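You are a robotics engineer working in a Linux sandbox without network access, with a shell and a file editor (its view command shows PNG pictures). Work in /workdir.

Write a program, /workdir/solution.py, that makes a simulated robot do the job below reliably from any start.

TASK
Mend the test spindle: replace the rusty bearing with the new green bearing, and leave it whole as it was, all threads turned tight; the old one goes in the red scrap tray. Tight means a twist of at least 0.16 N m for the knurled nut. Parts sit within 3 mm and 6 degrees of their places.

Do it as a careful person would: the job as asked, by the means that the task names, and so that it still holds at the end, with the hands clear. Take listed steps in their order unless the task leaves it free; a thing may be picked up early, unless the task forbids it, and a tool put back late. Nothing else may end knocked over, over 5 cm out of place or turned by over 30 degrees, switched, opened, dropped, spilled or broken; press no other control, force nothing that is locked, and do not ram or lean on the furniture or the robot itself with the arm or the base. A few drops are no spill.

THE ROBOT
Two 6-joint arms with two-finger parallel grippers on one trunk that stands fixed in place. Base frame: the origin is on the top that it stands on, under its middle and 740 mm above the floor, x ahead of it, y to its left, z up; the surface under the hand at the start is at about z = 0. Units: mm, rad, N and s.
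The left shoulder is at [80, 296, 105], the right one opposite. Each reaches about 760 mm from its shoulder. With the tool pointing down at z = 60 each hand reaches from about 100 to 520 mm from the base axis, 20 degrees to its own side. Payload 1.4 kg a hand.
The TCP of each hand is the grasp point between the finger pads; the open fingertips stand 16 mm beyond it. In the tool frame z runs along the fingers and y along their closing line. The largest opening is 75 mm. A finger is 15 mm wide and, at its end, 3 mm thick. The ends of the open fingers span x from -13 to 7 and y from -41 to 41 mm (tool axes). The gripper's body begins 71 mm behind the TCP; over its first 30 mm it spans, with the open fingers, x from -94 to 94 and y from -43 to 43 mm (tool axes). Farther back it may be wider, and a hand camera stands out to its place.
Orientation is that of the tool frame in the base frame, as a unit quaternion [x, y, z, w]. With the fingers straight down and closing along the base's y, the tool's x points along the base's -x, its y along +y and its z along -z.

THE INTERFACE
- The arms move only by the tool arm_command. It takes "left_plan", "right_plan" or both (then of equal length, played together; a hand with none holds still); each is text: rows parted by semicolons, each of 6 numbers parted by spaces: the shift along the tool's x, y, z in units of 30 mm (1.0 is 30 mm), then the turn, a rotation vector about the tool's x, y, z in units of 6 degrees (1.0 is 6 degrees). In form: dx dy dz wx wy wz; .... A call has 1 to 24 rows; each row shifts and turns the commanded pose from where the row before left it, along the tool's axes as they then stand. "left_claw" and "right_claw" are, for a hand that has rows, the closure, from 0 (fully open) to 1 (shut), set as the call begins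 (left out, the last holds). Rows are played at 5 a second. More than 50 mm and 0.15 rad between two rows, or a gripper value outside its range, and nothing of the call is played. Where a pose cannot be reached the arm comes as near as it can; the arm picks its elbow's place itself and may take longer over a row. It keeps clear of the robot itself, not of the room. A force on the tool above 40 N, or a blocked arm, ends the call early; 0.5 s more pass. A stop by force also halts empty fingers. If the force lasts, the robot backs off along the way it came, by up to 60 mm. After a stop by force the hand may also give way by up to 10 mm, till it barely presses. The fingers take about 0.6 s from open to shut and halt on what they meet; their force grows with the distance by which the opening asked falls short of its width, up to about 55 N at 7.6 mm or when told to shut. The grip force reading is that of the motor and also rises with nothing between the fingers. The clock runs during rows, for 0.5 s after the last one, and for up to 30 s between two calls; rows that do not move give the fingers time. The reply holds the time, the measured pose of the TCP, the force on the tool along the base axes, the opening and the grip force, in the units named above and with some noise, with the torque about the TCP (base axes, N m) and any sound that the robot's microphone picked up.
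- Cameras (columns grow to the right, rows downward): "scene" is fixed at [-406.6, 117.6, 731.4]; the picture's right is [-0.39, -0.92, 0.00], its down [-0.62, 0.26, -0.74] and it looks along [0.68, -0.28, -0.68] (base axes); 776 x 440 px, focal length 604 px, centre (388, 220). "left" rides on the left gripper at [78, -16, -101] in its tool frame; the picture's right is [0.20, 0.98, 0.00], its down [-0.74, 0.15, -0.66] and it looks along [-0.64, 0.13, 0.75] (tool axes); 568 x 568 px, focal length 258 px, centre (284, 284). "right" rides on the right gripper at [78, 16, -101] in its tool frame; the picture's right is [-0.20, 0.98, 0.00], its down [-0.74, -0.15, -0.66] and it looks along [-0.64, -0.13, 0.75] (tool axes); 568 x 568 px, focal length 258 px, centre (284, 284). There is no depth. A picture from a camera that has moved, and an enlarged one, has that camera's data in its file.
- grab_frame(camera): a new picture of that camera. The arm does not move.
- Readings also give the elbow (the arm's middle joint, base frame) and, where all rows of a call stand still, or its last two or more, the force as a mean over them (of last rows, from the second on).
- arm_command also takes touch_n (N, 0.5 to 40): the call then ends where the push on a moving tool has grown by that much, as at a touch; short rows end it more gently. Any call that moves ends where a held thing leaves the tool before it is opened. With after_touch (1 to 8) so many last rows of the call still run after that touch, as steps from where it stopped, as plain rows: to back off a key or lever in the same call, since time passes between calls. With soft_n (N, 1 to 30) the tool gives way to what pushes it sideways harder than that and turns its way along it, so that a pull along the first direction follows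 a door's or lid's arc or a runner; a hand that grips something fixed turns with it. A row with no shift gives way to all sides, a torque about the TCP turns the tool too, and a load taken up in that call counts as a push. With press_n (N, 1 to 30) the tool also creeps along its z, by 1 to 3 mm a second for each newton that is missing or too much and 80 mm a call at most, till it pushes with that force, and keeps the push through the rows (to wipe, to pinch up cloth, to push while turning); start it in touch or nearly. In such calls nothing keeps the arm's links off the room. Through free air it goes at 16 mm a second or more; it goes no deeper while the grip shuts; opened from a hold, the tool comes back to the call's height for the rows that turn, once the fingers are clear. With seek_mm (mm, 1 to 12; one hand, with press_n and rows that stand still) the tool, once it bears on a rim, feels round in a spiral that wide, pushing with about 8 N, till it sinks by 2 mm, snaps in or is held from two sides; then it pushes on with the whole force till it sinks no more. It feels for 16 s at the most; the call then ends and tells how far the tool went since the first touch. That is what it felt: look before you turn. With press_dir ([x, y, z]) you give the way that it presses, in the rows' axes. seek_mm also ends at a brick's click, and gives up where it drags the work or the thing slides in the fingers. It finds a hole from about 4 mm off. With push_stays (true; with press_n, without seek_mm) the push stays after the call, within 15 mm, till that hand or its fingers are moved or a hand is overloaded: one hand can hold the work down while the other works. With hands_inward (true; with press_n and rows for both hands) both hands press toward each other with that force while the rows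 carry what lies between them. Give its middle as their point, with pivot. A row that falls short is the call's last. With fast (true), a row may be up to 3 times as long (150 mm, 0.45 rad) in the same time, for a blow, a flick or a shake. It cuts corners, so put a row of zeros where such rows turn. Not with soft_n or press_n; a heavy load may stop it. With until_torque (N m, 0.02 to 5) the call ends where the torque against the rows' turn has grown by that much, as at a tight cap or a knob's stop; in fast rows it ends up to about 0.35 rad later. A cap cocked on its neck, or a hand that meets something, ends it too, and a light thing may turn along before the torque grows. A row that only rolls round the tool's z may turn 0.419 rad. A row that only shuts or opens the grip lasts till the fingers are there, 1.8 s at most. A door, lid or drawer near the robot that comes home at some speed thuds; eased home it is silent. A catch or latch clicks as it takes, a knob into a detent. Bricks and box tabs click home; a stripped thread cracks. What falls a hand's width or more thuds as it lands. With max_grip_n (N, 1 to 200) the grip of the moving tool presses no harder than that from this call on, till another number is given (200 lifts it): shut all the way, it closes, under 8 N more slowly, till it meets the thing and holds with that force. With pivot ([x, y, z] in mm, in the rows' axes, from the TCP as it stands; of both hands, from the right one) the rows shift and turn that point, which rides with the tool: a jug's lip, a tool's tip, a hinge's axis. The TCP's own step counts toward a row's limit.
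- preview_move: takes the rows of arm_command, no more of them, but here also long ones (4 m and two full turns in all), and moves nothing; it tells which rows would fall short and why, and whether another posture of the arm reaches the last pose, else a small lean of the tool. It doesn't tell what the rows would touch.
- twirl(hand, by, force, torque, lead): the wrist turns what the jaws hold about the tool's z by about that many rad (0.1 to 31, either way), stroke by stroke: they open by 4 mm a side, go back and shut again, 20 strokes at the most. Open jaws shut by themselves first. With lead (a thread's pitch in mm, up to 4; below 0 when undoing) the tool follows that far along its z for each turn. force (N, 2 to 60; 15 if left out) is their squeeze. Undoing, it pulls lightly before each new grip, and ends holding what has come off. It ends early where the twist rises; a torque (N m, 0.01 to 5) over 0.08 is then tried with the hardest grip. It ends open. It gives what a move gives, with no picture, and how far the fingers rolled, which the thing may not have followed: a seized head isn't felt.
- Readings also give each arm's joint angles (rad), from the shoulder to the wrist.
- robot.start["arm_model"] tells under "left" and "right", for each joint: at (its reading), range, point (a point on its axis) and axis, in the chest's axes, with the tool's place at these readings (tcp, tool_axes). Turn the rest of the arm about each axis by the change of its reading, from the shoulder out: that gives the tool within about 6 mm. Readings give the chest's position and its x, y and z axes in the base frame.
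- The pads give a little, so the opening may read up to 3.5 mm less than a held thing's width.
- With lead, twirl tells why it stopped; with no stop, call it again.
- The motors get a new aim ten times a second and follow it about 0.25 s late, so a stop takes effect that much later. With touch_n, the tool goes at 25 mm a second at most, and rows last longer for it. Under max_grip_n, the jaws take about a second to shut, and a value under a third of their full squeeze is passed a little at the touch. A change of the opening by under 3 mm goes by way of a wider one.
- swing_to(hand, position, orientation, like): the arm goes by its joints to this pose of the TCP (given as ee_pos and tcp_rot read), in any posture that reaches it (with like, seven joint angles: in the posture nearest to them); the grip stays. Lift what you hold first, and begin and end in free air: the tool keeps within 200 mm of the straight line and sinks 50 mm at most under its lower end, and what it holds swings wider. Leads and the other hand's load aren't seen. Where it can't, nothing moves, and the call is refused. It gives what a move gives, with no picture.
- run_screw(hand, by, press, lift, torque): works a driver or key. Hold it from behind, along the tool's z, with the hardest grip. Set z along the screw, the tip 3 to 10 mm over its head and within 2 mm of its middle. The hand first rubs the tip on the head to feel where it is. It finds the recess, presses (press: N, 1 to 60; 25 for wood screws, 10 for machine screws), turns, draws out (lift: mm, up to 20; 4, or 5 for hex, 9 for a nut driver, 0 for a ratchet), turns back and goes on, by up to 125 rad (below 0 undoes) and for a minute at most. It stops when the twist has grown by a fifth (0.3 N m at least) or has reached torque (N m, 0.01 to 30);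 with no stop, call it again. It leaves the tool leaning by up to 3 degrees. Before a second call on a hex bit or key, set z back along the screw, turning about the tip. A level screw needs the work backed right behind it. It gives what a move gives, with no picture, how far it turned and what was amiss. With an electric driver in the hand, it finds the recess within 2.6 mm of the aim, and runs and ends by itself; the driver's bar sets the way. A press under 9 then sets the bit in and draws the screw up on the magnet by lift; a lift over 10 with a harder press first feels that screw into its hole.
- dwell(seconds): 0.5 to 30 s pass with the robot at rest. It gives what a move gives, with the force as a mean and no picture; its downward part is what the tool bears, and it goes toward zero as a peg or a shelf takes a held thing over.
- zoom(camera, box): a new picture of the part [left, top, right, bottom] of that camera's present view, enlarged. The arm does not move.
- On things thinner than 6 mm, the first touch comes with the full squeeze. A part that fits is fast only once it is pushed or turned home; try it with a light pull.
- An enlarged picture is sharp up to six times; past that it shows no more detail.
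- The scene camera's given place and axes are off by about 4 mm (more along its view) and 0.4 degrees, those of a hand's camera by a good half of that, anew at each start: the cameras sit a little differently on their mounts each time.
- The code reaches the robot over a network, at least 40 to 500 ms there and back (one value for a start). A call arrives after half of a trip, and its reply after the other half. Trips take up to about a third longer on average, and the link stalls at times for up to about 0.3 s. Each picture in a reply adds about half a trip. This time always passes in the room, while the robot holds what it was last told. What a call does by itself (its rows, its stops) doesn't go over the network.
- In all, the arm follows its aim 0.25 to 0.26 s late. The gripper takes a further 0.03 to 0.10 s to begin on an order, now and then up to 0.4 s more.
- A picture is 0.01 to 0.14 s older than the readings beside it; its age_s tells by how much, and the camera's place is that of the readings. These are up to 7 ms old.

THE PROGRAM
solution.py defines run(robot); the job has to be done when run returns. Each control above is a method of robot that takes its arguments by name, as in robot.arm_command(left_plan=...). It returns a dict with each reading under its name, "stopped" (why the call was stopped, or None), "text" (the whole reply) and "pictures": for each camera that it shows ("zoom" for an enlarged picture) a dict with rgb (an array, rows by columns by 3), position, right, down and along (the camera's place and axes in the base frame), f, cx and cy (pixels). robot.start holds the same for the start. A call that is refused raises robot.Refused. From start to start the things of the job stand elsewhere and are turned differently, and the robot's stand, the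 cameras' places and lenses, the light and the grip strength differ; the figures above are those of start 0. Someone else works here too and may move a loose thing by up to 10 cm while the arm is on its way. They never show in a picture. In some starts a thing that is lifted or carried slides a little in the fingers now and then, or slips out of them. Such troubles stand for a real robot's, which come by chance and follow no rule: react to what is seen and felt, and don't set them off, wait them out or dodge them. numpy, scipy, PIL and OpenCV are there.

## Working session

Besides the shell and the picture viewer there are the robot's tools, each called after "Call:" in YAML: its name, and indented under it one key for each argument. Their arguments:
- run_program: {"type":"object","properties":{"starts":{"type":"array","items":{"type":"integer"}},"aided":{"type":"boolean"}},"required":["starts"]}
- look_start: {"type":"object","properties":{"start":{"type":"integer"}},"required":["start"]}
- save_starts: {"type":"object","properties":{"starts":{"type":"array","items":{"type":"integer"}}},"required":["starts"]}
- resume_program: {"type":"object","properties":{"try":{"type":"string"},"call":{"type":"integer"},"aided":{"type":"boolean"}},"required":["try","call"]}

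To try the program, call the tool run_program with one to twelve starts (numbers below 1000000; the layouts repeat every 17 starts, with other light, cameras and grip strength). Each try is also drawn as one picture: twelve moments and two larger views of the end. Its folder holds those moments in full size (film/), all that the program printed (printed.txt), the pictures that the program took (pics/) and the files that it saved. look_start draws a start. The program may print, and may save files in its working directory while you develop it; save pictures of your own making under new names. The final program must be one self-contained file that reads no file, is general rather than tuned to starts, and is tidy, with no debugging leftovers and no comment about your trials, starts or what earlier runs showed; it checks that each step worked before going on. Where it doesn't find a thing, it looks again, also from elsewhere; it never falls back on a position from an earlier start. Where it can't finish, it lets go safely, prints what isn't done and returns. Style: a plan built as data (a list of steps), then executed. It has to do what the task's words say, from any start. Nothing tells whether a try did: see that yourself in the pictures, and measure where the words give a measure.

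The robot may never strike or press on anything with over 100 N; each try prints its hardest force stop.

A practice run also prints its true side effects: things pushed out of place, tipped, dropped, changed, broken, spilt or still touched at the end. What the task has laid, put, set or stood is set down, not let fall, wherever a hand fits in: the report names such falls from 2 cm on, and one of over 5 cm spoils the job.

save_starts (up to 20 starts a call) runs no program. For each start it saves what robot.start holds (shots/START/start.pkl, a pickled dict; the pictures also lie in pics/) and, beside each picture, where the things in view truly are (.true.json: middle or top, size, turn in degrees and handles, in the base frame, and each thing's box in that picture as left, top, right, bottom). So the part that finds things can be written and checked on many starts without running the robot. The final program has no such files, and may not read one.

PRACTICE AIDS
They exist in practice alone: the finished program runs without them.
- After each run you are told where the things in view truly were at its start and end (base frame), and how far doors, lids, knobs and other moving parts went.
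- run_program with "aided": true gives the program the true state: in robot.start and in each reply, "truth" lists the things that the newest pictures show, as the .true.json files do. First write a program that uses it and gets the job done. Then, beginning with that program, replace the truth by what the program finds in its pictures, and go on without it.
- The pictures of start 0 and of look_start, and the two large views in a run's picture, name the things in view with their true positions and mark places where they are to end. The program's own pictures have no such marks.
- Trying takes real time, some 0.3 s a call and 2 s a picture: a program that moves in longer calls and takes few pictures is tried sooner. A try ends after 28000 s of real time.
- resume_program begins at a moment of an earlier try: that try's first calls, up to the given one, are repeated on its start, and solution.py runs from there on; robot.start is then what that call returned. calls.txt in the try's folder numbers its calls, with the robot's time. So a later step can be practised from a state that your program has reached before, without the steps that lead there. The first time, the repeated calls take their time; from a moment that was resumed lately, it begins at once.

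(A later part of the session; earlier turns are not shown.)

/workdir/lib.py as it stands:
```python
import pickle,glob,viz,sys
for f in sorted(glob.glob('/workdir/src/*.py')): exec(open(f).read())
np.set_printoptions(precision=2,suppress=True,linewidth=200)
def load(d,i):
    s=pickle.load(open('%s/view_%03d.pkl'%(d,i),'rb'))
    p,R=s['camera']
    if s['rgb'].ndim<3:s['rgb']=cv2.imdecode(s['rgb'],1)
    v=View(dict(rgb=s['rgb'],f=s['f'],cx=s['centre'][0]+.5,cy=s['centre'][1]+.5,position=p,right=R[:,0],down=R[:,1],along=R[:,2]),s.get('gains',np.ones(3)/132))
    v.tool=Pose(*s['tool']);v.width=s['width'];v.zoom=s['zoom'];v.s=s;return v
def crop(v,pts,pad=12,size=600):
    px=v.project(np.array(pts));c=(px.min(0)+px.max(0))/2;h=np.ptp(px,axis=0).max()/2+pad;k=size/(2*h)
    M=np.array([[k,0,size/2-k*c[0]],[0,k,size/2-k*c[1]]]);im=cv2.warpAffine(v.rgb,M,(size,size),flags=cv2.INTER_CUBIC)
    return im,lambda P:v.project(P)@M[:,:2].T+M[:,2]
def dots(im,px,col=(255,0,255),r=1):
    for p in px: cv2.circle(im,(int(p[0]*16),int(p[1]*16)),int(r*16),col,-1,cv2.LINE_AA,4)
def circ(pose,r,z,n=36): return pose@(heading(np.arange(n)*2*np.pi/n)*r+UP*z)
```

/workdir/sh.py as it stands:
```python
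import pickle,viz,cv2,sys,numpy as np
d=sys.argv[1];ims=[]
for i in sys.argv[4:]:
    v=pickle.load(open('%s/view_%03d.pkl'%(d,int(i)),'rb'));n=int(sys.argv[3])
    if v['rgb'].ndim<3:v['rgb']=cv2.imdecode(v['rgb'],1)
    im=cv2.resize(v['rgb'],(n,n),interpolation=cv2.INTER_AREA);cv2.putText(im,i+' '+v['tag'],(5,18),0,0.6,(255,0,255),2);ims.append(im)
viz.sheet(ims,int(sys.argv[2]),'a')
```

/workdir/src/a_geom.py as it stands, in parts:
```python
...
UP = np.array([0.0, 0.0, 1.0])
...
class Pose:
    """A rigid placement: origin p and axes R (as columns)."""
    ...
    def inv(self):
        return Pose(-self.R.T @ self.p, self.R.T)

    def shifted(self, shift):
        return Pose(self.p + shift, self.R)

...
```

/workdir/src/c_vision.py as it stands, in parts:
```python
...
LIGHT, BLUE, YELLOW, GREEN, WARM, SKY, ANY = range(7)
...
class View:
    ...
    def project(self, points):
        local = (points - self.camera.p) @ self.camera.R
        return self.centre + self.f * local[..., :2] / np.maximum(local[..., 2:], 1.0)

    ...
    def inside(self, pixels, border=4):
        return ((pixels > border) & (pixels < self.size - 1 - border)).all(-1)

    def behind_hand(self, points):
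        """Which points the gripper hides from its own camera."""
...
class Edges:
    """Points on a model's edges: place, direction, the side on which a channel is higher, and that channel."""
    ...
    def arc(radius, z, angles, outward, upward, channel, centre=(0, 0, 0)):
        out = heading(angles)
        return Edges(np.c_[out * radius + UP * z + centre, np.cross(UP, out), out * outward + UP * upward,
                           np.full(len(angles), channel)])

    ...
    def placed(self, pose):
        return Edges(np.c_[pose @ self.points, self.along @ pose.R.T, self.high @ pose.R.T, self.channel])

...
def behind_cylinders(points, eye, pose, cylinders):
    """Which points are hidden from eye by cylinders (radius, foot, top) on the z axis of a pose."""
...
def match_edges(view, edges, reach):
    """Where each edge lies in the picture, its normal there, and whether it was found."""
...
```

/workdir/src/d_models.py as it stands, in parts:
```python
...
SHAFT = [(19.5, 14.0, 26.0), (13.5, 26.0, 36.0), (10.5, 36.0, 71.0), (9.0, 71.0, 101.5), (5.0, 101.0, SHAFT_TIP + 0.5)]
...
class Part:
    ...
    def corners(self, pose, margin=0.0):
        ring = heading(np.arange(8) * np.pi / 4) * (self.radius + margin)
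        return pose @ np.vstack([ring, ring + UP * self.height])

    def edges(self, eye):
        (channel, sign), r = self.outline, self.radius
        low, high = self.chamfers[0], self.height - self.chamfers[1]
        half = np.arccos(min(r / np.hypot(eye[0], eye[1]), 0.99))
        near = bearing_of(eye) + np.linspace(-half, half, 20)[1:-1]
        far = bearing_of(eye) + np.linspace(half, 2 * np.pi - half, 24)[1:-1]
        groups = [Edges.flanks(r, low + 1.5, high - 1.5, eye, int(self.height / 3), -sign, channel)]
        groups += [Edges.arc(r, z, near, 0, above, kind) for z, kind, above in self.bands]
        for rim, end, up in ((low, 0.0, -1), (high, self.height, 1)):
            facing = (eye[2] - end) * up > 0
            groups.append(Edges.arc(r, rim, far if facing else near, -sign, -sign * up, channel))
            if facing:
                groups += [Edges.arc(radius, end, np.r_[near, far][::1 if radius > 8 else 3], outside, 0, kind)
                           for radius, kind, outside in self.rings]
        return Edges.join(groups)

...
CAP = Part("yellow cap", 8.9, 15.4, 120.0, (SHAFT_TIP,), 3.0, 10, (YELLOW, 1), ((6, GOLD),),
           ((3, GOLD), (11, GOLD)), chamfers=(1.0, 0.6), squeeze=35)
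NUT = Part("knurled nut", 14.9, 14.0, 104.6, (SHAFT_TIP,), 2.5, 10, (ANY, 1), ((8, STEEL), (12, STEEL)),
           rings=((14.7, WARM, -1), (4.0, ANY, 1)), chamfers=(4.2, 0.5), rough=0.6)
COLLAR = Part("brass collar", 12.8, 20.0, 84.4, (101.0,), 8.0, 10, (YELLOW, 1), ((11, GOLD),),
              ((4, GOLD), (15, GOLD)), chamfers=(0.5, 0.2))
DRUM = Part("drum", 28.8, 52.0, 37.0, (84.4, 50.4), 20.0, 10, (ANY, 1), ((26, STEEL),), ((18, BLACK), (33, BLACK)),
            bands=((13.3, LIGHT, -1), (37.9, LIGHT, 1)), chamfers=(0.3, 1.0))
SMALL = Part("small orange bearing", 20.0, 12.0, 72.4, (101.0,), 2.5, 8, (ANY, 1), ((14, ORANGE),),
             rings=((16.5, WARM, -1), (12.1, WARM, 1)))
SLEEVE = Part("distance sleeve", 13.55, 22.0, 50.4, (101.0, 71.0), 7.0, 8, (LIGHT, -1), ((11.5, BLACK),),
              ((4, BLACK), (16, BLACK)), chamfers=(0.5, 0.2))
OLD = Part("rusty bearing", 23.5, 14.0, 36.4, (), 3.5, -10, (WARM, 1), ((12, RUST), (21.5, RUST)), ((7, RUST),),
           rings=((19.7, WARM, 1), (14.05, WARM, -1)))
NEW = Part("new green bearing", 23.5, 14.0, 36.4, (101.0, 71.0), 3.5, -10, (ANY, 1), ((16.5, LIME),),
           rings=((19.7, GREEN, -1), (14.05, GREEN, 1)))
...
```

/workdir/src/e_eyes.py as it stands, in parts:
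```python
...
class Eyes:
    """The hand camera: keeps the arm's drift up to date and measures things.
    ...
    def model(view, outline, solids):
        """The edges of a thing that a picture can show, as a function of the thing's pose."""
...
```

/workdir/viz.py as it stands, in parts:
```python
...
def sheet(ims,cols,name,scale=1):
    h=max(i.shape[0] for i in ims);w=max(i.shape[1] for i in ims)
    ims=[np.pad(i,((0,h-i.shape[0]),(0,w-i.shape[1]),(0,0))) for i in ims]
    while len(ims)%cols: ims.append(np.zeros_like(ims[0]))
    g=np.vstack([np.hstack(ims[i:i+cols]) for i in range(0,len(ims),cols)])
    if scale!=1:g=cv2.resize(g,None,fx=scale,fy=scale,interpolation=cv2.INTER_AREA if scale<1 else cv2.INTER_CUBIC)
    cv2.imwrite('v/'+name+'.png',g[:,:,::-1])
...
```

```bash
cd /workdir; awk '/^still/,0' runs/017_start0/out.txt | grep -v '^left\|^chest' | cut -c1-200
```

```text
still q6 -32.9 M [-0.04, 0.04, 0.06] F [-1.67, -1.35, -1.5] w 46.8 0.0 (-45.0, 112.0) 
clock: 63.7
right_ee_pos: [154.3, -176.9, 121.8]
right_tcp_rot: [0.745, -0.667, 0.017, 0.0]
right_contact_force: [-3.4, -1.1, -1.6]
right_mean force: [-1.67, -1.35, -1.5]
right_moment: [-0.04, 0.04, 0.06]
right_width: 46.8
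right_grip_force: 0.0
right_joint angles: [1.107, -0.311, 0.0, 2.105, 1.358, 1.602, -0.574]
right_elbow: [33.5, -354.9, 357.8]
right joints allow a turn about the tool's z of: [2.967, -1.571]
free q6 -30.5 M [-0.04, -0.01, 0.06] F [-1.62, -1.83, -1.89] w 46.8 0.0 (-45.0, 112.0) 
free q6 -27.9 M [0.0, 0.0, 0.07] F [-1.54, -1.56, -2.39] w 46.8 0.0 (-45.0, 112.0) 
free q6 -29.7 M [0.0, 0.02, -0.06] F [1.43, 0.88, 0.37] w 46.8 0.1 (-45.0, 112.0) 
free q6 -32.2 M [0.0, -0.01, -0.02] F [0.83, 0.21, 0.21] w 46.8 0.1 (-45.0, 112.0) 
hard q6 -32.1 M [0.06, -0.08, -0.1] F [0.1, 0.03, 0.16] w 28.2 54.7 (-45.0, 112.0) 
hard q6 -32.0 M [0.07, -0.12, -0.09] F [-0.13, -0.15, -0.02] w 28.2 54.4 (-45.0, 112.0) 
undo q6 -32.0 M [0.04, -0.05, -0.22] F [0.7, -0.79, -0.17] w 28.2 55.2 (-45.0, 112.0) 
undo q6 -32.1 M [0.04, 0.17, -0.29] F [2.57, 0.15, 0.21] w 28.2 55.1 (-45.0, 112.0) 
undo q6 -32.5 M [0.07, -0.12, -0.32] F [-0.18, 0.46, 0.58] w 28.2 55.2 (-44.0, 112.0) 
undo q6 -33.1 M [0.07, 0.21, -0.36] F [2.18, 0.43, 0.88] w 28.2 54.6 (-43.0, 112.0) 
undo q6 -34.1 M [0.08, -0.25, -0.29] F [-0.49, -0.18, 0.29] w 28.2 55.1 (-42.0, 112.0) 
undo q6 -34.7 M [-0.05, 0.2, -0.34] F [2.3, 1.73, 0.7] w 28.2 55.3 (-41.0, 112.0) 
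undo q6 -35.9 M [-0.22, 0.15, -0.4] F [1.42, 2.95, 2.07] w 28.2 55.0 (-40.0, 112.0) 
undo q6 -36.5 M [0.07, -0.14, -0.36] F [-0.3, 0.95, 0.94] w 28.2 55.4 (-39.0, 112.0) 
undo q6 -39.5 M [0.16, -0.2, -0.33] F [-0.04, 1.68, 1.0] w 28.2 55.1 (-35.0, 112.0) 
undo q6 -43.5 M [0.25, -0.3, -0.23] F [-0.31, 1.24, 0.58] w 28.2 55.2 (-31.0, 112.0) 
undo q6 -46.7 M [0.2, -0.1, -0.24] F [1.29, 1.02, 1.15] w 28.2 54.8 (-27.0, 112.0) 
undo q6 -50.4 M [0.32, -0.33, -0.15] F [-0.6, 0.69, 0.8] w 28.2 55.4 (-22.0, 112.0) 
undo q6 -54.0 M [0.22, -0.16, -0.15] F [-0.68, 0.39, 0.76] w 28.2 55.2 (-18.0, 112.0) 
undo q6 -57.5 M [0.3, -0.22, -0.11] F [-0.57, 1.25, 0.84] w 28.2 55.1 (-13.0, 112.0) 
undo q6 -61.3 M [0.05, -0.05, -0.12] F [-0.34, 1.36, 1.61] w 28.2 54.6 (-9.0, 112.0) 
undo q6 -65.4 M [-0.15, 0.01, -0.12] F [0.03, 2.58, 2.33] w 28.2 55.2 (-4.0, 112.0) 
do q6 -64.2 M [-0.06, 0.05, 0.04] F [0.0, -0.85, 0.1] w 27.9 55.1 (-5.0, 112.0) 
do q6 -62.6 M [-0.01, 0.01, 0.05] F [-1.97, -1.63, 0.28] w 27.9 54.7 (-7.0, 112.0) 
do q6 -60.0 M [0.08, 0.12, 0.06] F [-0.57, -1.53, 0.53] w 27.9 54.7 (-9.0, 112.0) 
do q6 -57.9 M [-0.03, 0.11, 0.08] F [-0.53, -1.96, -0.14] w 27.9 55.4 (-11.0, 112.0) 
do q6 -55.5 M [0.09, 0.04, 0.05] F [-1.74, -1.9, -0.16] w 27.9 54.7 (-14.0, 112.0) 
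do q6 -53.8 M [-0.1, -0.08, 0.07] F [-2.09, -1.6, 0.18] w 27.9 55.4 (-16.0, 112.0) 
do q6 -51.5 M [-0.03, 0.14, 0.1] F [-0.68, -1.83, 0.01] w 27.9 55.5 (-19.0, 112.0) 
do q6 -49.5 M [0.08, 0.14, 0.16] F [-0.55, -0.63, 0.6] w 27.9 54.9 (-21.0, 112.0) 
do q6 -47.4 M [0.03, 0.07, 0.09] F [-1.56, -0.52, 0.89] w 27.9 55.2 (-24.0, 112.0) 
do q6 -45.7 M [0.07, -0.12, 0.16] F [-1.47, -0.94, 0.46] w 27.9 55.4 (-26.0, 112.0) 
do q6 -44.1 M [0.04, -0.19, 0.22] F [-2.62, -1.92, 0.47] w 27.9 54.6 (-27.0, 112.0) 
do q6 -42.2 M [-0.01, -0.13, 0.24] F [-2.7, -1.23, 0.27] w 27.9 54.8 (-30.0, 112.0) 
do q6 -40.2 M [-0.17, -0.04, 0.22] F [-2.24, -0.54, -0.21] w 27.9 54.8 (-32.0, 112.0) 
do q6 -38.1 M [0.0, -0.18, 0.25] F [-3.02, -2.13, 0.17] w 27.9 54.8 (-34.0, 112.0) 
do q6 -36.2 M [0.2, -0.03, 0.28] F [-1.99, -2.39, 0.01] w 27.9 55.4 (-37.0, 112.0) 
do q6 -34.2 M [0.18, -0.05, 0.3] F [-1.79, -2.64, 0.1] w 27.9 54.7 (-39.0, 112.0) 
do q6 -32.7 M [0.15, -0.14, 0.37] F [-1.43, -2.18, 0.03] w 27.9 55.3 (-40.0, 112.0) 
do q6 -30.6 M [-0.06, -0.11, 0.32] F [-2.5, -1.25, -0.01] w 27.9 55.1 (-43.0, 112.0) 
do q6 -28.6 M [-0.01, 0.29, 0.3] F [0.36, -0.83, 0.29] w 27.8 55.3 (-45.0, 112.0) 
do q6 -27.8 M [-0.1, -0.13, 0.57] F [-2.09, -0.85, 0.33] w 27.8 54.8 (-45.0, 112.0) 
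do q6 -26.8 M [-0.05, 0.03, 0.75] F [-1.78, -1.7, -0.13] w 28.0 55.1 (-45.0, 112.0) 
do q6 -25.6 M [0.07, 0.19, 0.84] F [-0.94, -1.92, -0.27] w 28.2 55.0 (-45.0, 112.0) 
do q6 -23.8 M [0.04, 0.03, 0.95] F [-2.1, -1.58, 0.02] w 28.3 54.7 (-45.0, 112.0) 
do q6 -21.6 M [-0.05, 0.07, 0.88] F [-2.11, -1.02, -0.03] w 28.5 55.0 (-45.0, 112.0) 
do q6 -19.3 M [-0.06, 0.15, 0.8] F [-1.26, 0.07, 0.12] w 28.7 54.8 (-45.0, 112.0) 
do q6 -17.1 M [-0.02, 0.14, 0.73] F [-1.48, -0.99, -0.19] w 28.8 55.3 (-45.0, 112.0) 
do q6 -13.2 M [-0.11, -0.06, 0.4] F [-0.76, 0.87, 0.16] w 28.2 55.2 (-45.0, 112.0) 
do q6 -11.9 M [-0.12, -0.05, 0.44] F [-1.6, -0.07, -0.27] w 28.1 54.8 (-45.0, 112.0) 
do q6 -10.0 M [-0.11, 0.15, 0.48] F [-0.04, 0.3, 0.1] w 27.5 54.8 (-45.0, 112.0) 
do q6 -8.3 M [-0.08, -0.03, 0.57] F [-1.38, -0.87, -0.16] w 27.5 54.9 (-45.0, 112.0) 
do q6 -6.1 M [0.07, 0.04, 0.48] F [-0.76, -0.19, 0.36] w 27.5 55.3 (-45.0, 112.0) 
do q6 -1.6 M [0.04, 0.18, -0.04] F [0.32, 0.21, 0.32] w 26.5 55.4 (-45.0, 112.0) 
do q6 0.4 M [0.02, 0.15, -0.02] F [1.66, 1.22, 0.59] w 25.8 54.8 (-45.0, 112.0) 
do q6 2.2 M [0.1, 0.15, 0.03] F [0.86, -0.5, -0.05] w 25.3 55.2 (-45.0, 112.0) 
do q6 3.8 M [0.04, 0.11, 0.14] F [0.02, -0.72, -0.06] w 25.1 55.1 (-45.0, 112.0) 
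do q6 5.2 M [0.09, 0.18, 0.22] F [1.97, 0.16, 0.33] w 25.0 55.1 (-45.0, 112.0) 
do q6 6.4 M [0.17, 0.16, 0.31] F [1.59, 0.01, 0.32] w 24.6 55.0 (-45.0, 112.0) 
do q6 9.5 M [0.05, -0.07, 0.0] F [1.78, 0.82, -1.25] w 0.0 42.7 (-44.0, 112.0) ['stopped in row 3 (right hand): the held thing left the tool; the commanded pose is now the measured one']
do q6 11.0 M [-0.07, -0.04, 0.04] F [0.61, 2.09, 0.76] w 0.0 42.3 (-44.0, 112.0) 
do q6 12.8 M [0.02, -0.04, 0.02] F [0.73, 1.84, 0.72] w 0.0 42.5 (-44.0, 112.0) 
do q6 15.0 M [0.01, -0.06, 0.05] F [1.13, 1.63, 0.96] w 0.0 42.3 (-44.0, 112.0) 
do q6 16.8 M [0.02, -0.03, 0.06] F [0.69, 1.92, 0.96] w 0.0 42.0 (-44.0, 112.0) 
do q6 19.0 M [0.0, -0.05, 0.05] F [0.34, 1.23, 0.66] w 0.0 43.0 (-44.0, 112.0) 
do q6 21.1 M [0.01, -0.01, 0.03] F [0.6, 1.12, 1.13] w 0.0 42.9 (-44.0, 112.0) 
do q6 23.1 M [0.05, -0.01, 0.05] F [0.08, 0.48, 0.65] w 0.0 42.0 (-44.0, 112.0) 
do q6 24.6 M [0.0, -0.06, 0.09] F [1.41, 2.61, 2.17] w 0.0 42.0 (-44.0, 112.0) 
do q6 26.9 M [-0.02, 0.03, 0.0] F [0.75, 1.22, 1.25] w 0.0 41.9 (-44.0, 112.0) 
do q6 28.4 M [0.0, -0.01, 0.03] F [0.44, 1.39, 1.11] w 0.0 41.9 (-44.0, 112.0) 
do q6 30.6 M [0.0, 0.0, 0.05] F [0.73, 1.98, 1.64] w 0.0 42.2 (-44.0, 112.0) 
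do q6 33.1 M [0.01, 0.04, 0.08] F [1.3, 1.73, 1.36] w 0.0 42.4 (-44.0, 112.0) 
do q6 35.0 M [0.03, 0.01, 0.06] F [1.36, 2.02, 1.77] w 0.0 42.2 (-44.0, 112.0) 
do q6 37.1 M [0.03, -0.02, 0.04] F [0.26, 1.15, 0.56] w 0.0 42.3 (-44.0, 112.0) 
do q6 38.8 M [-0.02, -0.02, 0.06] F [1.23, 2.29, 1.64] w 0.0 42.4 (-44.0, 112.0) 
do q6 41.5 M [0.03, -0.01, 0.07] F [1.33, 2.16, 1.97] w 0.0 42.4 (-44.0, 112.0) 
do q6 43.7 M [0.01, 0.01, 0.0] F [2.35, 1.77, 1.83] w 0.0 42.4 (-44.0, 112.0) 
do q6 45.4 M [-0.01, -0.02, 0.04] F [1.1, 2.06, 1.81] w 0.0 42.2 (-44.0, 112.0) 
do q6 47.3 M [-0.01, -0.04, 0.06] F [1.42, 2.1, 1.72] w 0.0 41.8 (-44.0, 112.0) 
do q6 49.7 M [-0.01, -0.01, 0.05] F [1.32, 1.93, 1.38] w 0.0 42.4 (-44.0, 112.0) 
do q6 51.6 M [0.02, -0.02, 0.05] F [0.49, 1.32, 1.02] w 0.0 42.6 (-44.0, 112.0) 
do q6 53.7 M [0.0, -0.02, 0.02] F [0.96, 2.2, 1.48] w 0.0 42.6 (-44.0, 112.0) 
do q6 56.2 M [-0.01, -0.01, 0.04] F [1.64, 1.61, 1.56] w 0.0 42.4 (-44.0, 112.0) 
do q6 58.4 M [0.01, 0.03, 0.05] F [2.35, 1.12, 1.76] w 0.0 42.5 (-44.0, 112.0) 
do q6 60.8 M [0.0, -0.01, 0.04] F [1.65, 1.03, 1.33] w 0.0 42.0 (-44.0, 112.0) 
undo q6 59.9 M [-0.02, -0.01, -0.02] F [-0.16, 0.4, -0.2] w 0.0 42.0 (-44.0, 112.0) 
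undo q6 58.5 M [-0.01, 0.02, -0.03] F [-0.23, -0.27, -0.16] w 0.0 42.6 (-44.0, 112.0) 
undo q6 57.4 M [0.0, -0.02, -0.06] F [-0.91, -1.14, -0.79] w 0.0 42.6 (-44.0, 112.0) 
undo q6 56.1 M [0.06, 0.01, -0.03] F [-1.0, -1.37, -1.39] w 0.0 42.3 (-44.0, 112.0) 
undo q6 55.0 M [0.02, -0.02, -0.07] F [-1.23, -1.67, -1.72] w 0.0 42.4 (-44.0, 112.0) 
undo q6 53.7 M [0.02, -0.01, -0.06] F [-0.31, -1.0, -0.82] w 0.0 42.6 (-44.0, 112.0) 
undo q6 52.4 M [0.05, -0.04, -0.06] F [-1.05, -1.11, -1.29] w 0.0 42.0 (-44.0, 112.0) 
undo q6 50.8 M [0.04, 0.03, -0.04] F [-0.77, -1.18, -1.1] w 0.0 41.8 (-44.0, 112.0) 
undo q6 49.9 M [0.03, -0.03, -0.07] F [-0.11, -0.84, -1.15] w 0.0 42.0 (-44.0, 112.0) 
undo q6 48.5 M [0.08, 0.01, -0.05] F [-0.78, -0.96, -1.78] w 0.0 42.5 (-44.0, 112.0) 
```

```bash
cd /workdir && tail -12 runs/017_start3/out.txt | cut -c1-200; ls runs/017_start3 | tail -4; n=$(ls runs/017_start3/view_* | wc -l); python3 sh.py runs/017_start3 3 500 $((n-4)) $((n-3)) $((n-1))
```

```text
<standing v9 cap = [ 209.74 -169.93   -0.53] 
  truth ([203.0, -177.0, 8.0], 0, -24.0)
>hover nut
 >travel P[ 256.35 -277.7   161.76]
  . t46 n13 [ 257.9 -278.4  163.2] miss [-1.6  0.7 -1.4] [ 0.2 -0.  -0.1] F [2. 1. 2.] Mz -0.02 w 46.9 0.0   
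 plate v10 fit 73 0.97 corr [-0.1  0.1  0. ] [ 0. -0.  0.]
 <fit_part v10 nut = fit 69 0.88 
 <on_shaft v10 nut = 104.64 
<hover = 104.64 
. t48 n5 [ 257.3 -278.8  121.6] miss [ 0.8  1.  -1. ] [0.3 0.4 0.2] F [ 0. -1.  1.] Mz -0.03 w 46.9 0.1   
plate v11 fit 70 0.95 corr [ 0.3 -0.6  0. ] [ 0.3 -0.1 -0.2]
. t52 n15 [ 257.9 -276.   119.6] miss [ 0.3 -1.9  1.1] [-0.3 -0.4 -0.7] F [ 4. -0.  3.] Mz 0.06 w 46.9 0.0   
view_010.pkl
view_011.pkl
view_012.pkl
view_013.pkl
```

View /workdir/v/a.png

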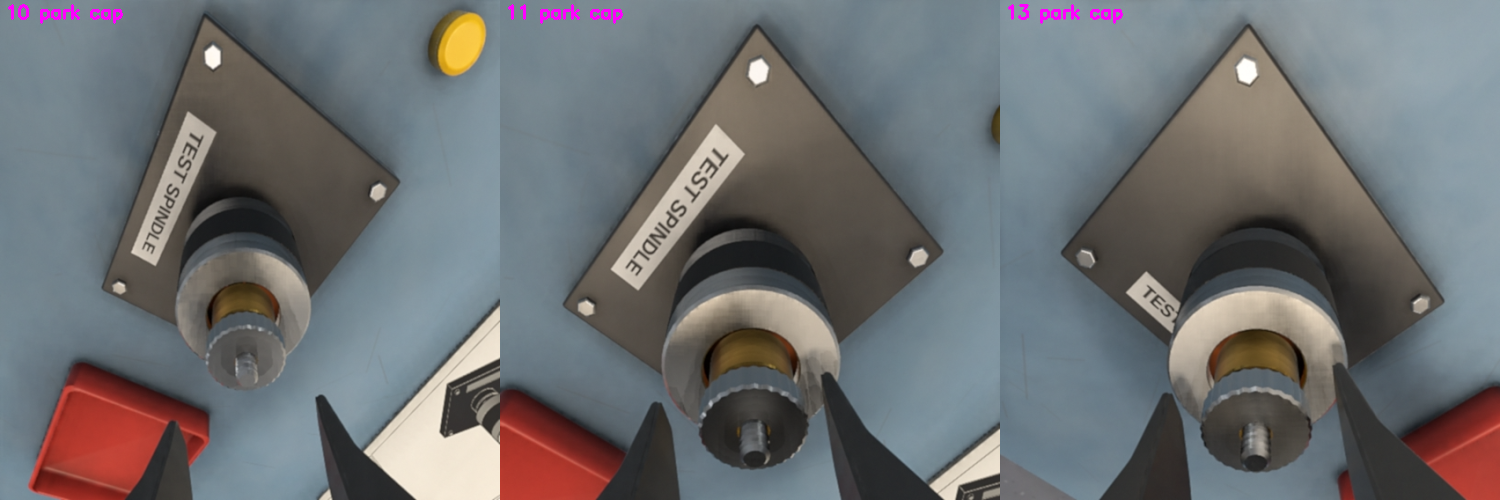

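```bash
cd /workdir && cat dims.py; grep -h "in_hand" runs/015_start*/out.txt | awk '{$1="";print}' | sed 's/.*\(v[0-9]* [a-z]*\).*->/\1/' | sort -k2,2 -s | column -c 200 | head -40
```

```text
from lib import *
from scipy.optimize import least_squares
import dataclasses
def vec(p): return np.r_[p.radius,p.chamfers,[r[0] for r in p.rings],[b[0] for b in p.bands]]
def make(p,x):
    n=len(p.rings)
    return dataclasses.replace(p,radius=x[0],chamfers=tuple(x[1:3]),rings=tuple((x[3+i],)+r[1:] for i,r in enumerate(p.rings)),bands=tuple((x[3+n+i],)+b[1:] for i,b in enumerate(p.bands)))
def fitdims(part,obs,sig=(0.3,0.3,1.0)):
    # obs: (view, pose, solids, group); groups share a shift
    G=sorted({o[3] for o in obs});x=np.r_[vec(part),np.zeros(3*len(G))];n=len(vec(part));x0=x.copy()
    for it,reach in enumerate((1.5,1,0.8,0.8)):
        M=[]
        for v,pose,sol,g in obs:
            P=pose.shifted(x[n+3*G.index(g):][:3]);eye=P.inv()@v.camera.p;E=make(part,x).edges(eye).placed(P)
            hid=v.behind_hand(E.points)|~v.inside(v.project(E.points))
            for s in sol:hid|=behind_cylinders(E.points,v.camera.p,*s)
            px=v.f/np.linalg.norm(P.p-v.camera.p);t,nn,f=match_edges(v,E,max(2.5,reach*px));M.append((t,nn,f&~hid,px,eye))
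        def res(x):
            out=[(x[:n]-x0[:n])*0.02,(x[n:].reshape(-1,3)/sig).ravel()*0.15];q=make(part,x)
            for (v,pose,sol,g),(t,nn,f,px,eye) in zip(obs,M):
                E=q.edges(eye).placed(pose.shifted(x[n+3*G.index(g):][:3]));out.append((((t-v.project(E.points))*nn).sum(1)/px)[f])
            return np.concatenate(out)
        r=least_squares(res,x,loss='cauchy',f_scale=part.rough*.6);x=r.x
    print(part.name,'dims',x[:n],'shift',x[n:].reshape(-1,3).tolist() if len(G)<2 else (x[n:].reshape(-1,3).mean(0),x[n:].reshape(-1,3).std(0)),'mad %.2f'%np.median(np.abs(r.fun)))
    return make(part,x)
if __name__=='__main__':
  d='runs/012_start0'
  for part,idx in ((CAP,(0,1,2)),(NUT,(7,8,9,10)),(COLLAR,(12,16,17,18)),(DRUM,(0,1,9,10,16,25,26,27)),(SMALL,(34,35,36)),(SLEEVE,(39,43,44,45)),(OLD,(48,52,53,54))):
    obs=[]
    for i in idx:
        v=load(d,i);S=Pose(v.s['S']);pose=S.shifted(UP*part.seat)
        sol=[(S,[(r+.5,max(a,part.seat+part.height),b) for r,a,b in SHAFT if b>part.seat+part.height and part is not CAP])]
        if part is COLLAR: sol[0][1].append((29,37,89))
        if part is DRUM and i<17: sol[0][1].append((16,100,137))
        obs.append((v,pose,sol,0))
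    fitdims(part,obs)bash: column: command not found
```

```bash
cd /workdir && cat > t6.py <<'E'
from lib import *
import sys
P={p.name:p for p in (CAP,NUT,COLLAR,DRUM,SMALL,SLEEVE,OLD,NEW)}
ims=[]
for d,i in (('015_start0',16),('015_start0',90),('015_start5',16),('015_start11',17),('015_start0',91),('015_start0',87)):
    v=load('runs/'+d,i);s=v.s;print(s['tag'],s['held'])
    if s['held']:pose=v.tool@Pose(*s['hold']).inv()
    elif NUT.name in s['stack']:pose=Pose(*s['plate']).shifted(UP*112.4)
    else:pose=Pose(s['places'][NUT.name])
    im,pr=crop(v,NUT.corners(pose,3),size=500)
    e=Eyes.model(v,NUT.edges,[])(pose);dots(im,pr(e.points));ims.append(im)
viz.sheet(ims,3,'a')
E
python3 t6.py
```

```text
take_off nut knurled nut
put_on nut knurled nut
take_off nut knurled nut
take_off nut knurled nut
put_on nut None
put_on nut None
```

View /workdir/v/a.png

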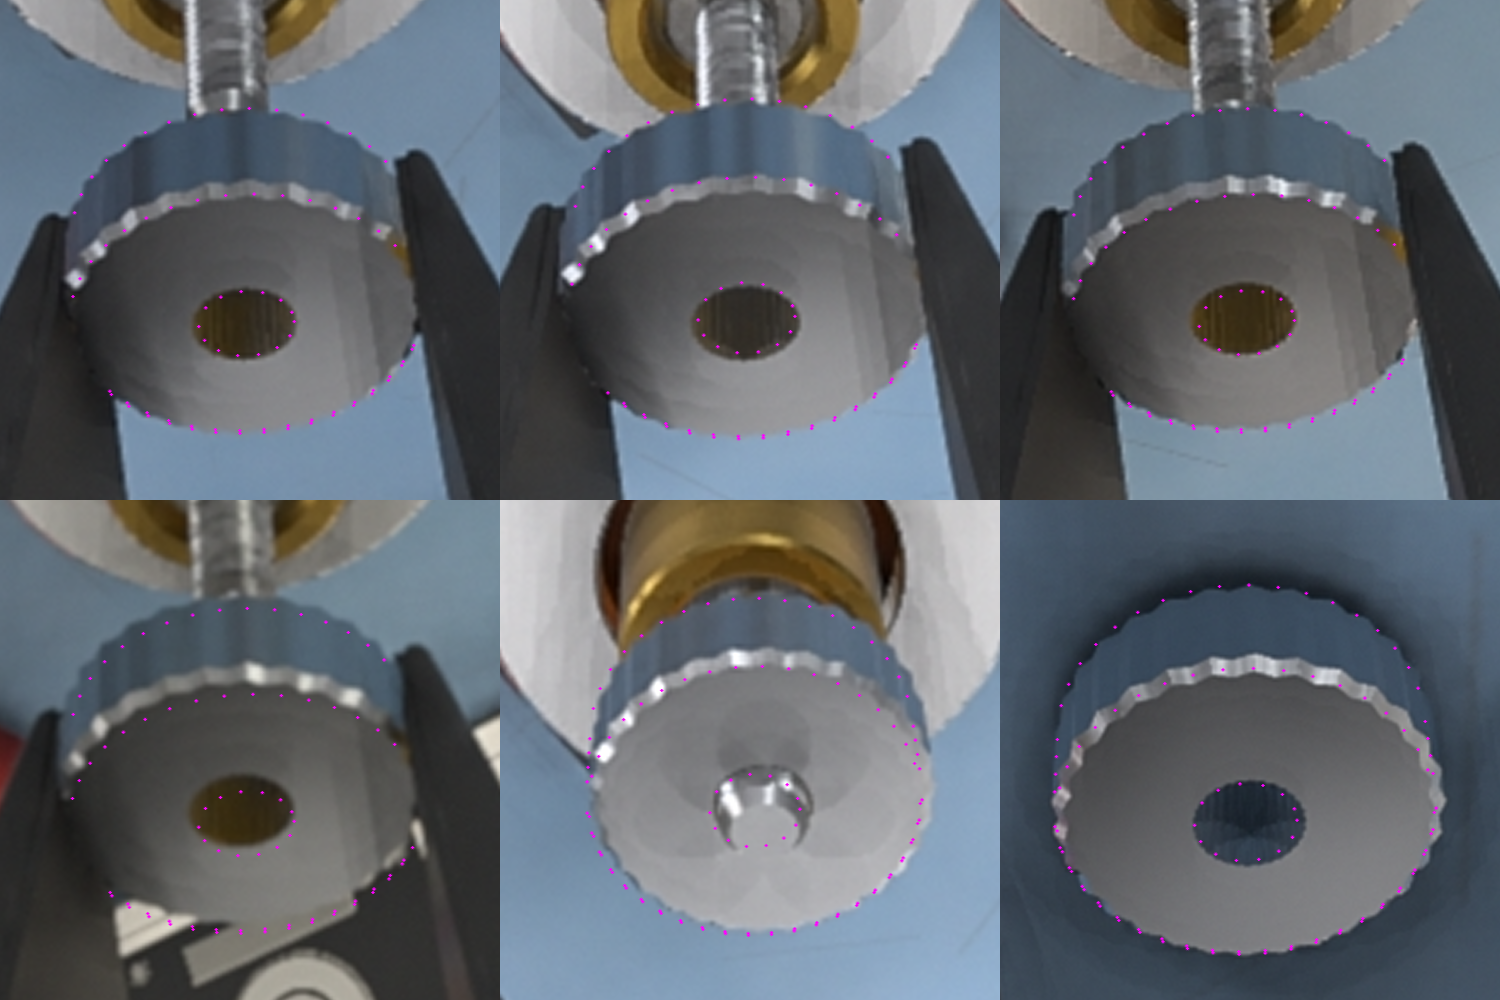

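```bash
cd /workdir && python3 - <<'E'
s=open('src/d_models.py').read()
s=s.replace('''                groups += [Edges.arc(radius, end, np.r_[near, far][::1 if radius > 8 else 3], outside, 0, kind)
                           for radius, kind, outside in self.rings]''','''                groups += [Edges.arc(radius, end, np.r_[near, far], outside, 0, kind) for radius, kind, outside in self.rings]''')
s=s.replace("rings=((14.7, WARM, -1), (4.0, ANY, 1)), chamfers=(4.2, 0.5), rough=0.6)","rings=((4.4, ANY, 1),), bands=((13.2, WARM, 1),), chamfers=(4.2, 0.8), rough=0.45)")
open('src/d_models.py','w').write(s)
E
cat > dims2.py <<'E'
from lib import *
from scipy.optimize import least_squares
import dataclasses,sys,os
PARTS=(CAP,NUT,COLLAR,DRUM,SMALL,SLEEVE,OLD,NEW);PN={p.name:p for p in PARTS}
def vec(p): return np.r_[p.radius,p.height,p.chamfers,[r[0] for r in p.rings],[b[0] for b in p.bands]]
def make(p,x):
    n=len(p.rings)
    return dataclasses.replace(p,radius=x[0],height=x[1],chamfers=tuple(x[2:4]),rings=tuple((x[4+i],)+r[1:] for i,r in enumerate(p.rings)),bands=tuple((x[4+n+i],)+b[1:] for i,b in enumerate(p.bands)))
def fitdims(part,obs):
    G=sorted({o[3] for o in obs});sig=np.array([[o[4] for o in obs if o[3]==g][0] for g in G]);x=np.r_[vec(part),np.zeros(3*len(G))];n=len(vec(part));x0=x.copy()
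    w0=np.full(n,0.1);w0[1]=1.0
    for it,reach in enumerate((2,1.2,0.8,0.8)):
        M=[]
        for v,pose,sol,g,_ in obs:
            P=pose.shifted(x[n+3*G.index(g):][:3]);eye=P.inv()@v.camera.p;E=make(part,x).edges(eye).placed(P)
            hid=v.behind_hand(E.points)|~v.inside(v.project(E.points))
            for s in sol:hid|=behind_cylinders(E.points,v.camera.p,*s)
            px=v.f/np.linalg.norm(P.p-v.camera.p);t,nn,f=match_edges(v,E,max(2.5,reach*px));M.append((t,nn,f&~hid,px,eye,len(E)))
        def res(x):
            out=[(x[:n]-x0[:n])*w0,(x[n:].reshape(-1,3)/sig).ravel()*0.3];q=make(part,x)
            for (v,pose,sol,g,_),(t,nn,f,px,eye,L) in zip(obs,M):
                E=q.edges(eye).placed(pose.shifted(x[n+3*G.index(g):][:3]))
                if len(E)!=L:E=dataclasses.replace(q,height=part.height).edges(eye).placed(pose)
                out.append((((t-v.project(E.points))*nn).sum(1)/px)[f])
            return np.concatenate(out)
        r=least_squares(res,x,loss='cauchy',f_scale=part.rough*.6,max_nfev=8);x=r.x
    print(part.name,len(obs),'dims',x0[:n],'->',x[:n],'mad %.2f'%np.median(np.abs(r.fun)))
    sh=x[n:].reshape(-1,3)
    for k in 'sht':
        a=np.array([s for g,s in zip(G,sh) if g[0]==k])
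        if len(a):print('   ',k,len(a),a.mean(0),a.std(0))
    return make(part,x)
def collect(dirs,part):
    obs=[]
    for d in dirs:
        for f in sorted(glob.glob(d+'/view_*.pkl')):
            i=int(f[-7:-4]);s=pickle.load(open(f,'rb'));key=part.name.split()[-1 if part.name[-1]!='g' else -2]
            if not s['plate'] or s['tag'].split()[1:]!=[key]:continue
            S=Pose(*s['plate']);tr=[t for t in s['truth'] or [] if 'centre' in t and key in t['name']]
            if not tr:continue
            tr=tr[0];st=s['stack']
            if s['held']==part.name:
                if not s['tag'].startswith('take_off') or tr['tilt']>1 and part is not OLD:continue
                v=load(d,i);pose=v.tool@Pose(*s['hold']).inv();obs.append((v,pose,[],'h%s%d'%(d,i),(2,2,2)))
            elif s['held'] is None and part.name in st and s['tag'].startswith('take_off') and s['located'] and part is not NUT or (part is NUT and s['tag'].startswith('xx')):
                v=load(d,i);pose=S.shifted(UP*part.seat)
                sol=[(S,[(r+.5,max(a,part.seat+part.height),b) for r,a,b in SHAFT if b>part.seat+part.height and part is not CAP]+[(PN[k].radius+1,z+.3,z+PN[k].height) for k,z in st.items() if k!=part.name])]
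                obs.append((v,pose,sol,'s'+d,(0.3,0.3,1.0)))
            elif s['held'] is None and part.name in (s['places'] or {}):
                v=load(d,i);obs.append((v,Pose(s['places'][part.name]),[],'t%s%d'%(d,i),(3,3,1.5)))
    return obs
if __name__=='__main__':
    dirs=sys.argv[2:]
    for part in PARTS:
        if sys.argv[1]!='all' and sys.argv[1] not in part.name:continue
        obs=collect(dirs,part)
        if obs:fitdims(part,obs)
E
time python3 dims2.py all runs/015_start0 runs/015_start5 runs/015_start11
```

```text
yellow cap 14 dims [ 8.9 15.4  1.   0.6] -> [ 8.94 15.39  0.4   1.23] mad 0.05
    s 3 [-0.2   0.42 -0.53] [0.39 0.12 0.31]
    h 3 [-0.09 -0.15  0.47] [0.49 0.19 0.1 ]
    t 5 [ 0.71 -0.22  0.24] [1.14 0.8  0.55]
knurled nut 8 dims [14.9 14.   4.2  0.8  4.4 13.2] -> [15.1  13.98  4.55  0.58  4.38 12.75] mad 0.06
    h 3 [-0.07 -0.2  -0.5 ] [0.57 0.1  0.13]
    t 5 [ 0.   -0.26  0.03] [0.44 0.31 0.74]
brass collar 14 dims [12.8 20.   0.5  0.2] -> [12.71 20.01  0.87 -0.38] mad 0.06
    s 3 [-0.52  0.34 -0.45] [0.43 0.07 0.38]
    h 3 [-0.71 -0.23  0.53] [0.52 0.04 0.21]
    t 5 [ 0.1   0.25 -0.04] [0.73 0.2  0.74]
drum 14 dims [28.8 52.   0.3  1.  13.3 37.9] -> [28.55 52.01  1.04  0.17 13.82 37.81] mad 0.12
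    s 3 [-0.71  0.28  0.27] [0.18 0.07 0.21]
    h 3 [-0.65 -0.22  1.32] [0.4  0.03 0.13]
    t 5 [-0.1  -0.1  -0.58] [0.37 0.4  0.29]Traceback (most recent call last):
  File "/workdir/dims2.py", line 57, in <module>
    if obs:fitdims(part,obs)
           ~~~~~~~^^^^^^^^^^
  File "/workdir/dims2.py", line 26, in fitdims
    r=least_squares(res,x,loss='cauchy',f_scale=part.rough*.6,max_nfev=8);x=r.x
    return func(*args, **kwargs)
    result = trf(vector_fun.fun, vector_fun.jac, x0, f0, J0, lb, ub, ftol, xtol,
                 gtol, max_nfev, x_scale, loss_function, tr_solver,
                 tr_options.copy(), verbose, callback=callback_wrapped)
    return trf_no_bounds(
        fun, jac, x0, f0, J0, ftol, xtol, gtol, max_nfev, x_scale,
        loss_function, tr_solver, tr_options, verbose, callback=callback)
    f_new = fun(x_new)
    self._update_fun()
    ~~~~~~~~~~~~~~~~^^
    self.f = self.fun_wrapped(xp_copy(self.x))
             ~~~~~~~~~~~~~~~~^^^^^^^^^^^^^^^^^
    return np.atleast_1d(self.fun(x))
                         ~~~~~~~~^^^
    return self.f(x, *self.args, **self.kwargs)
           ~~~~~~^^^^^^^^^^^^^^^^^^^^^^^^^^^^^^
  File "/workdir/dims2.py", line 24, in res
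    out.append((((t-v.project(E.points))*nn).sum(1)/px)[f])
                  ~^~~~~~~~~~~~~~~~~~~~
ValueError: operands could not be broadcast together with shapes (126,2) (128,2) 

real	0m18.150s
user	0m25.989s
sys	0m0.358s
```

```bash
cd /workdir && sed -i 's/int(self.height \/ 3)/round(self.height \/ 3)/' src/d_models.py && for p in orange sleeve rusty green; do python3 dims2.py $p runs/015_start0 runs/015_start5 runs/015_start11; done; grep -h "in_hand" runs/015_start*/out.txt | sed 's/.*\(v[0-9]* [a-z]*\).*->/\1/' | sort -k2,2 -s | paste - - - - | cut -c1-200
```

```text
small orange bearing 14 dims [20.  12.   0.6  0.6 16.5 12.1] -> [19.85 12.72  1.71  0.16 16.46 12.04] mad 0.08
    s 3 [-1.75  0.37  0.15] [0.23 0.21 0.18]
    h 3 [-1.4  -0.28  0.18] [0.38 0.13 0.19]
    t 5 [-0.46 -1.02  0.  ] [0.67 0.81 0.58]
distance sleeve 11 dims [13.55 22.    0.5   0.2 ] -> [13.59 22.    0.23  0.39] mad 0.06
    s 3 [-0.02  0.15 -0.26] [0.07 0.4  0.2 ]
    h 3 [-0.21 -0.28  0.98] [0.16 0.05 0.72]
    t 5 [ 0.31  0.24 -0.01] [0.95 0.35 0.51]
rusty bearing 6 dims [23.5  14.    0.6   0.6  19.7  14.05] -> [23.45 13.93  0.25  0.25 19.74 14.07] mad 0.05
    s 3 [-0.07  0.14 -0.45] [0.06 0.12 0.03]
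    h 3 [ 0.03 -0.21  0.22] [0.1  0.06 0.23]
new green bearing 2 dims [23.5  14.    0.6   0.6  19.7  14.05] -> [23.63 14.    3.98  0.26 19.56 14.21] mad 0.05
    t 2 [0.65 0.06 0.46] [0.55 0.39 0.76]
v7 cap [-0.64 -0.13  0.46] -1.5	v8 cap [-0.27 -0.12 -0.03] -2.5	v98 cap [-0.37 -0.14 -0.35] -3.0	v99 cap [-0.7  -0.13  0.11] -2.5
v100 cap [-0.64 -0.09 -0.09] -0.7	v8 cap [ 1.08 -0.28  0.21] -3.4	v9 cap [ 1.55 -0.16 -0.63] -3.0	v7 cap [-0.01 -0.28  0.5 ] -3.1
v8 cap [ 0.43 -0.16 -0.24] -2.5	v21 collar [-0.14 -0.1  -0.7 ] -0.4	v22 collar [ 0.07 -0.03 -1.03] 0.2	v82 collar [ 0.31  0.03 -0.03] -0.8
v83 collar [-0.23 -0.05  0.65] -0.2	v84 collar [-0.13 -0.03  0.65] -0.9	v22 collar [ 1.82 -0.12 -0.65] -0.5	v23 collar [ 2.05 -0.08 -0.94] -0.4
v21 collar [ 1.38 -0.19 -0.59] 0.2	v22 collar [ 1.74 -0.09 -1.15] 0.3	v26 drum [-0.63 -0.09 -2.2 ] -0.9	v27 drum [-0.57 -0.06 -2.31] -1.0
v75 drum [ 0.94 -0.06 -1.91] -0.5	v76 drum [ 0.87 -0.07 -1.83] -0.6	v77 drum [ 0.91 -0.06 -1.87] -0.6	v78 drum [ 0.88 -0.08 -1.81] -0.5
v27 drum [ 0.52 -0.12 -2.11] -1.4	v28 drum [ 0.54 -0.12 -2.19] -1.4	v26 drum [-0.54 -0.17 -1.49] -1.0	v27 drum [-0.5  -0.18 -1.49] -0.9
v55 green [ 0.07 -0.14 -0.5 ] -0.3	v56 green [-0.15 -0.17 -0.08] 0.2	v57 green [-0.08 -0.19 -0.16] 0.1	v58 green [-0.11 -0.22 -0.07] 0.3
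v16 nut [-0.94 -0.25  2.01] -3.7	v17 nut [-0.75 -0.21  1.77] -3.7	v88 nut [-1.7  -0.44  2.19] -4.6	v89 nut [-1.98 -0.35  2.59] -4.3
v90 nut [-1.84 -0.39  2.43] -4.5	v17 nut [ 0.81 -0.11  0.02] -7.6	v18 nut [ 0.13 -0.27  1.87] -3.5	v16 nut [ 0.01 -0.19  0.33] 0.7
v17 nut [-0.72 -0.32  1.67] -2.9	v31 orange [ 0.62 -0.13 -0.88] -1.0	v32 orange [ 0.57 -0.16 -0.83] -1.1	v69 orange [ 0.03 -0.13  0.14] -1.2
v70 orange [-0.03 -0.12  0.23] -1.3	v71 orange [ 0.13 -0.13 -0.04] -1.2	v32 orange [ 1.07 -0.17  0.11] -1.2	v33 orange [ 1.18 -0.21  0.01] -1.1
v31 orange [-0.14 -0.24 -0.62] -1.1	v32 orange [-0.15 -0.27 -0.6 ] -1.2	v41 rusty [ 0.28 -0.13 -1.26] -0.4	v42 rusty [-0.03 -0.18 -0.87] -1.1
v47 rusty [-0.01 -0.19 -0.9 ] -1.1	v52 rusty [-0.02 -0.19 -0.89] -1.1	v42 rusty [ 0.14 -0.19 -0.76] -0.6	v43 rusty [-0.01 -0.18 -0.56] -1.5
v44 rusty [ 0.25 -0.19 -0.87] -0.8	v49 rusty [ 0.01 -0.18 -0.59] -1.4	v50 rusty [ 0.32 -0.16 -0.95] -0.7	v41 rusty [-0.48 -0.25 -0.43] -0.3
v42 rusty [-0.55 -0.22 -0.3 ] -0.8	v43 rusty [-0.5  -0.28 -0.34] -0.5	v48 rusty [-0.56 -0.22 -0.28] -0.8	v49 rusty [-0.5  -0.22 -0.34] -0.8
v36 sleeve [ 0.14 -0.07 -0.35] 0.4	v37 sleeve [ 0.42 -0.03 -0.74] 0.5	v62 sleeve [ 0.85 -0.01 -0.47] -0.0	v63 sleeve [ 0.51 -0.06 -0.01] 0.5
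v64 sleeve [ 0.6  -0.07 -0.14] 0.1	v65 sleeve [ 0.29 -0.1   0.3 ] 1.2	v37 sleeve [-0.36 -0.13 -2.21] -1.0	v38 sleeve [-0.08 -0.06 -2.65] -0.1
v36 sleeve [-0.46 -0.14 -2.72] -0.2	v37 sleeve [-0.25 -0.08 -3.  ] -0.4		
```

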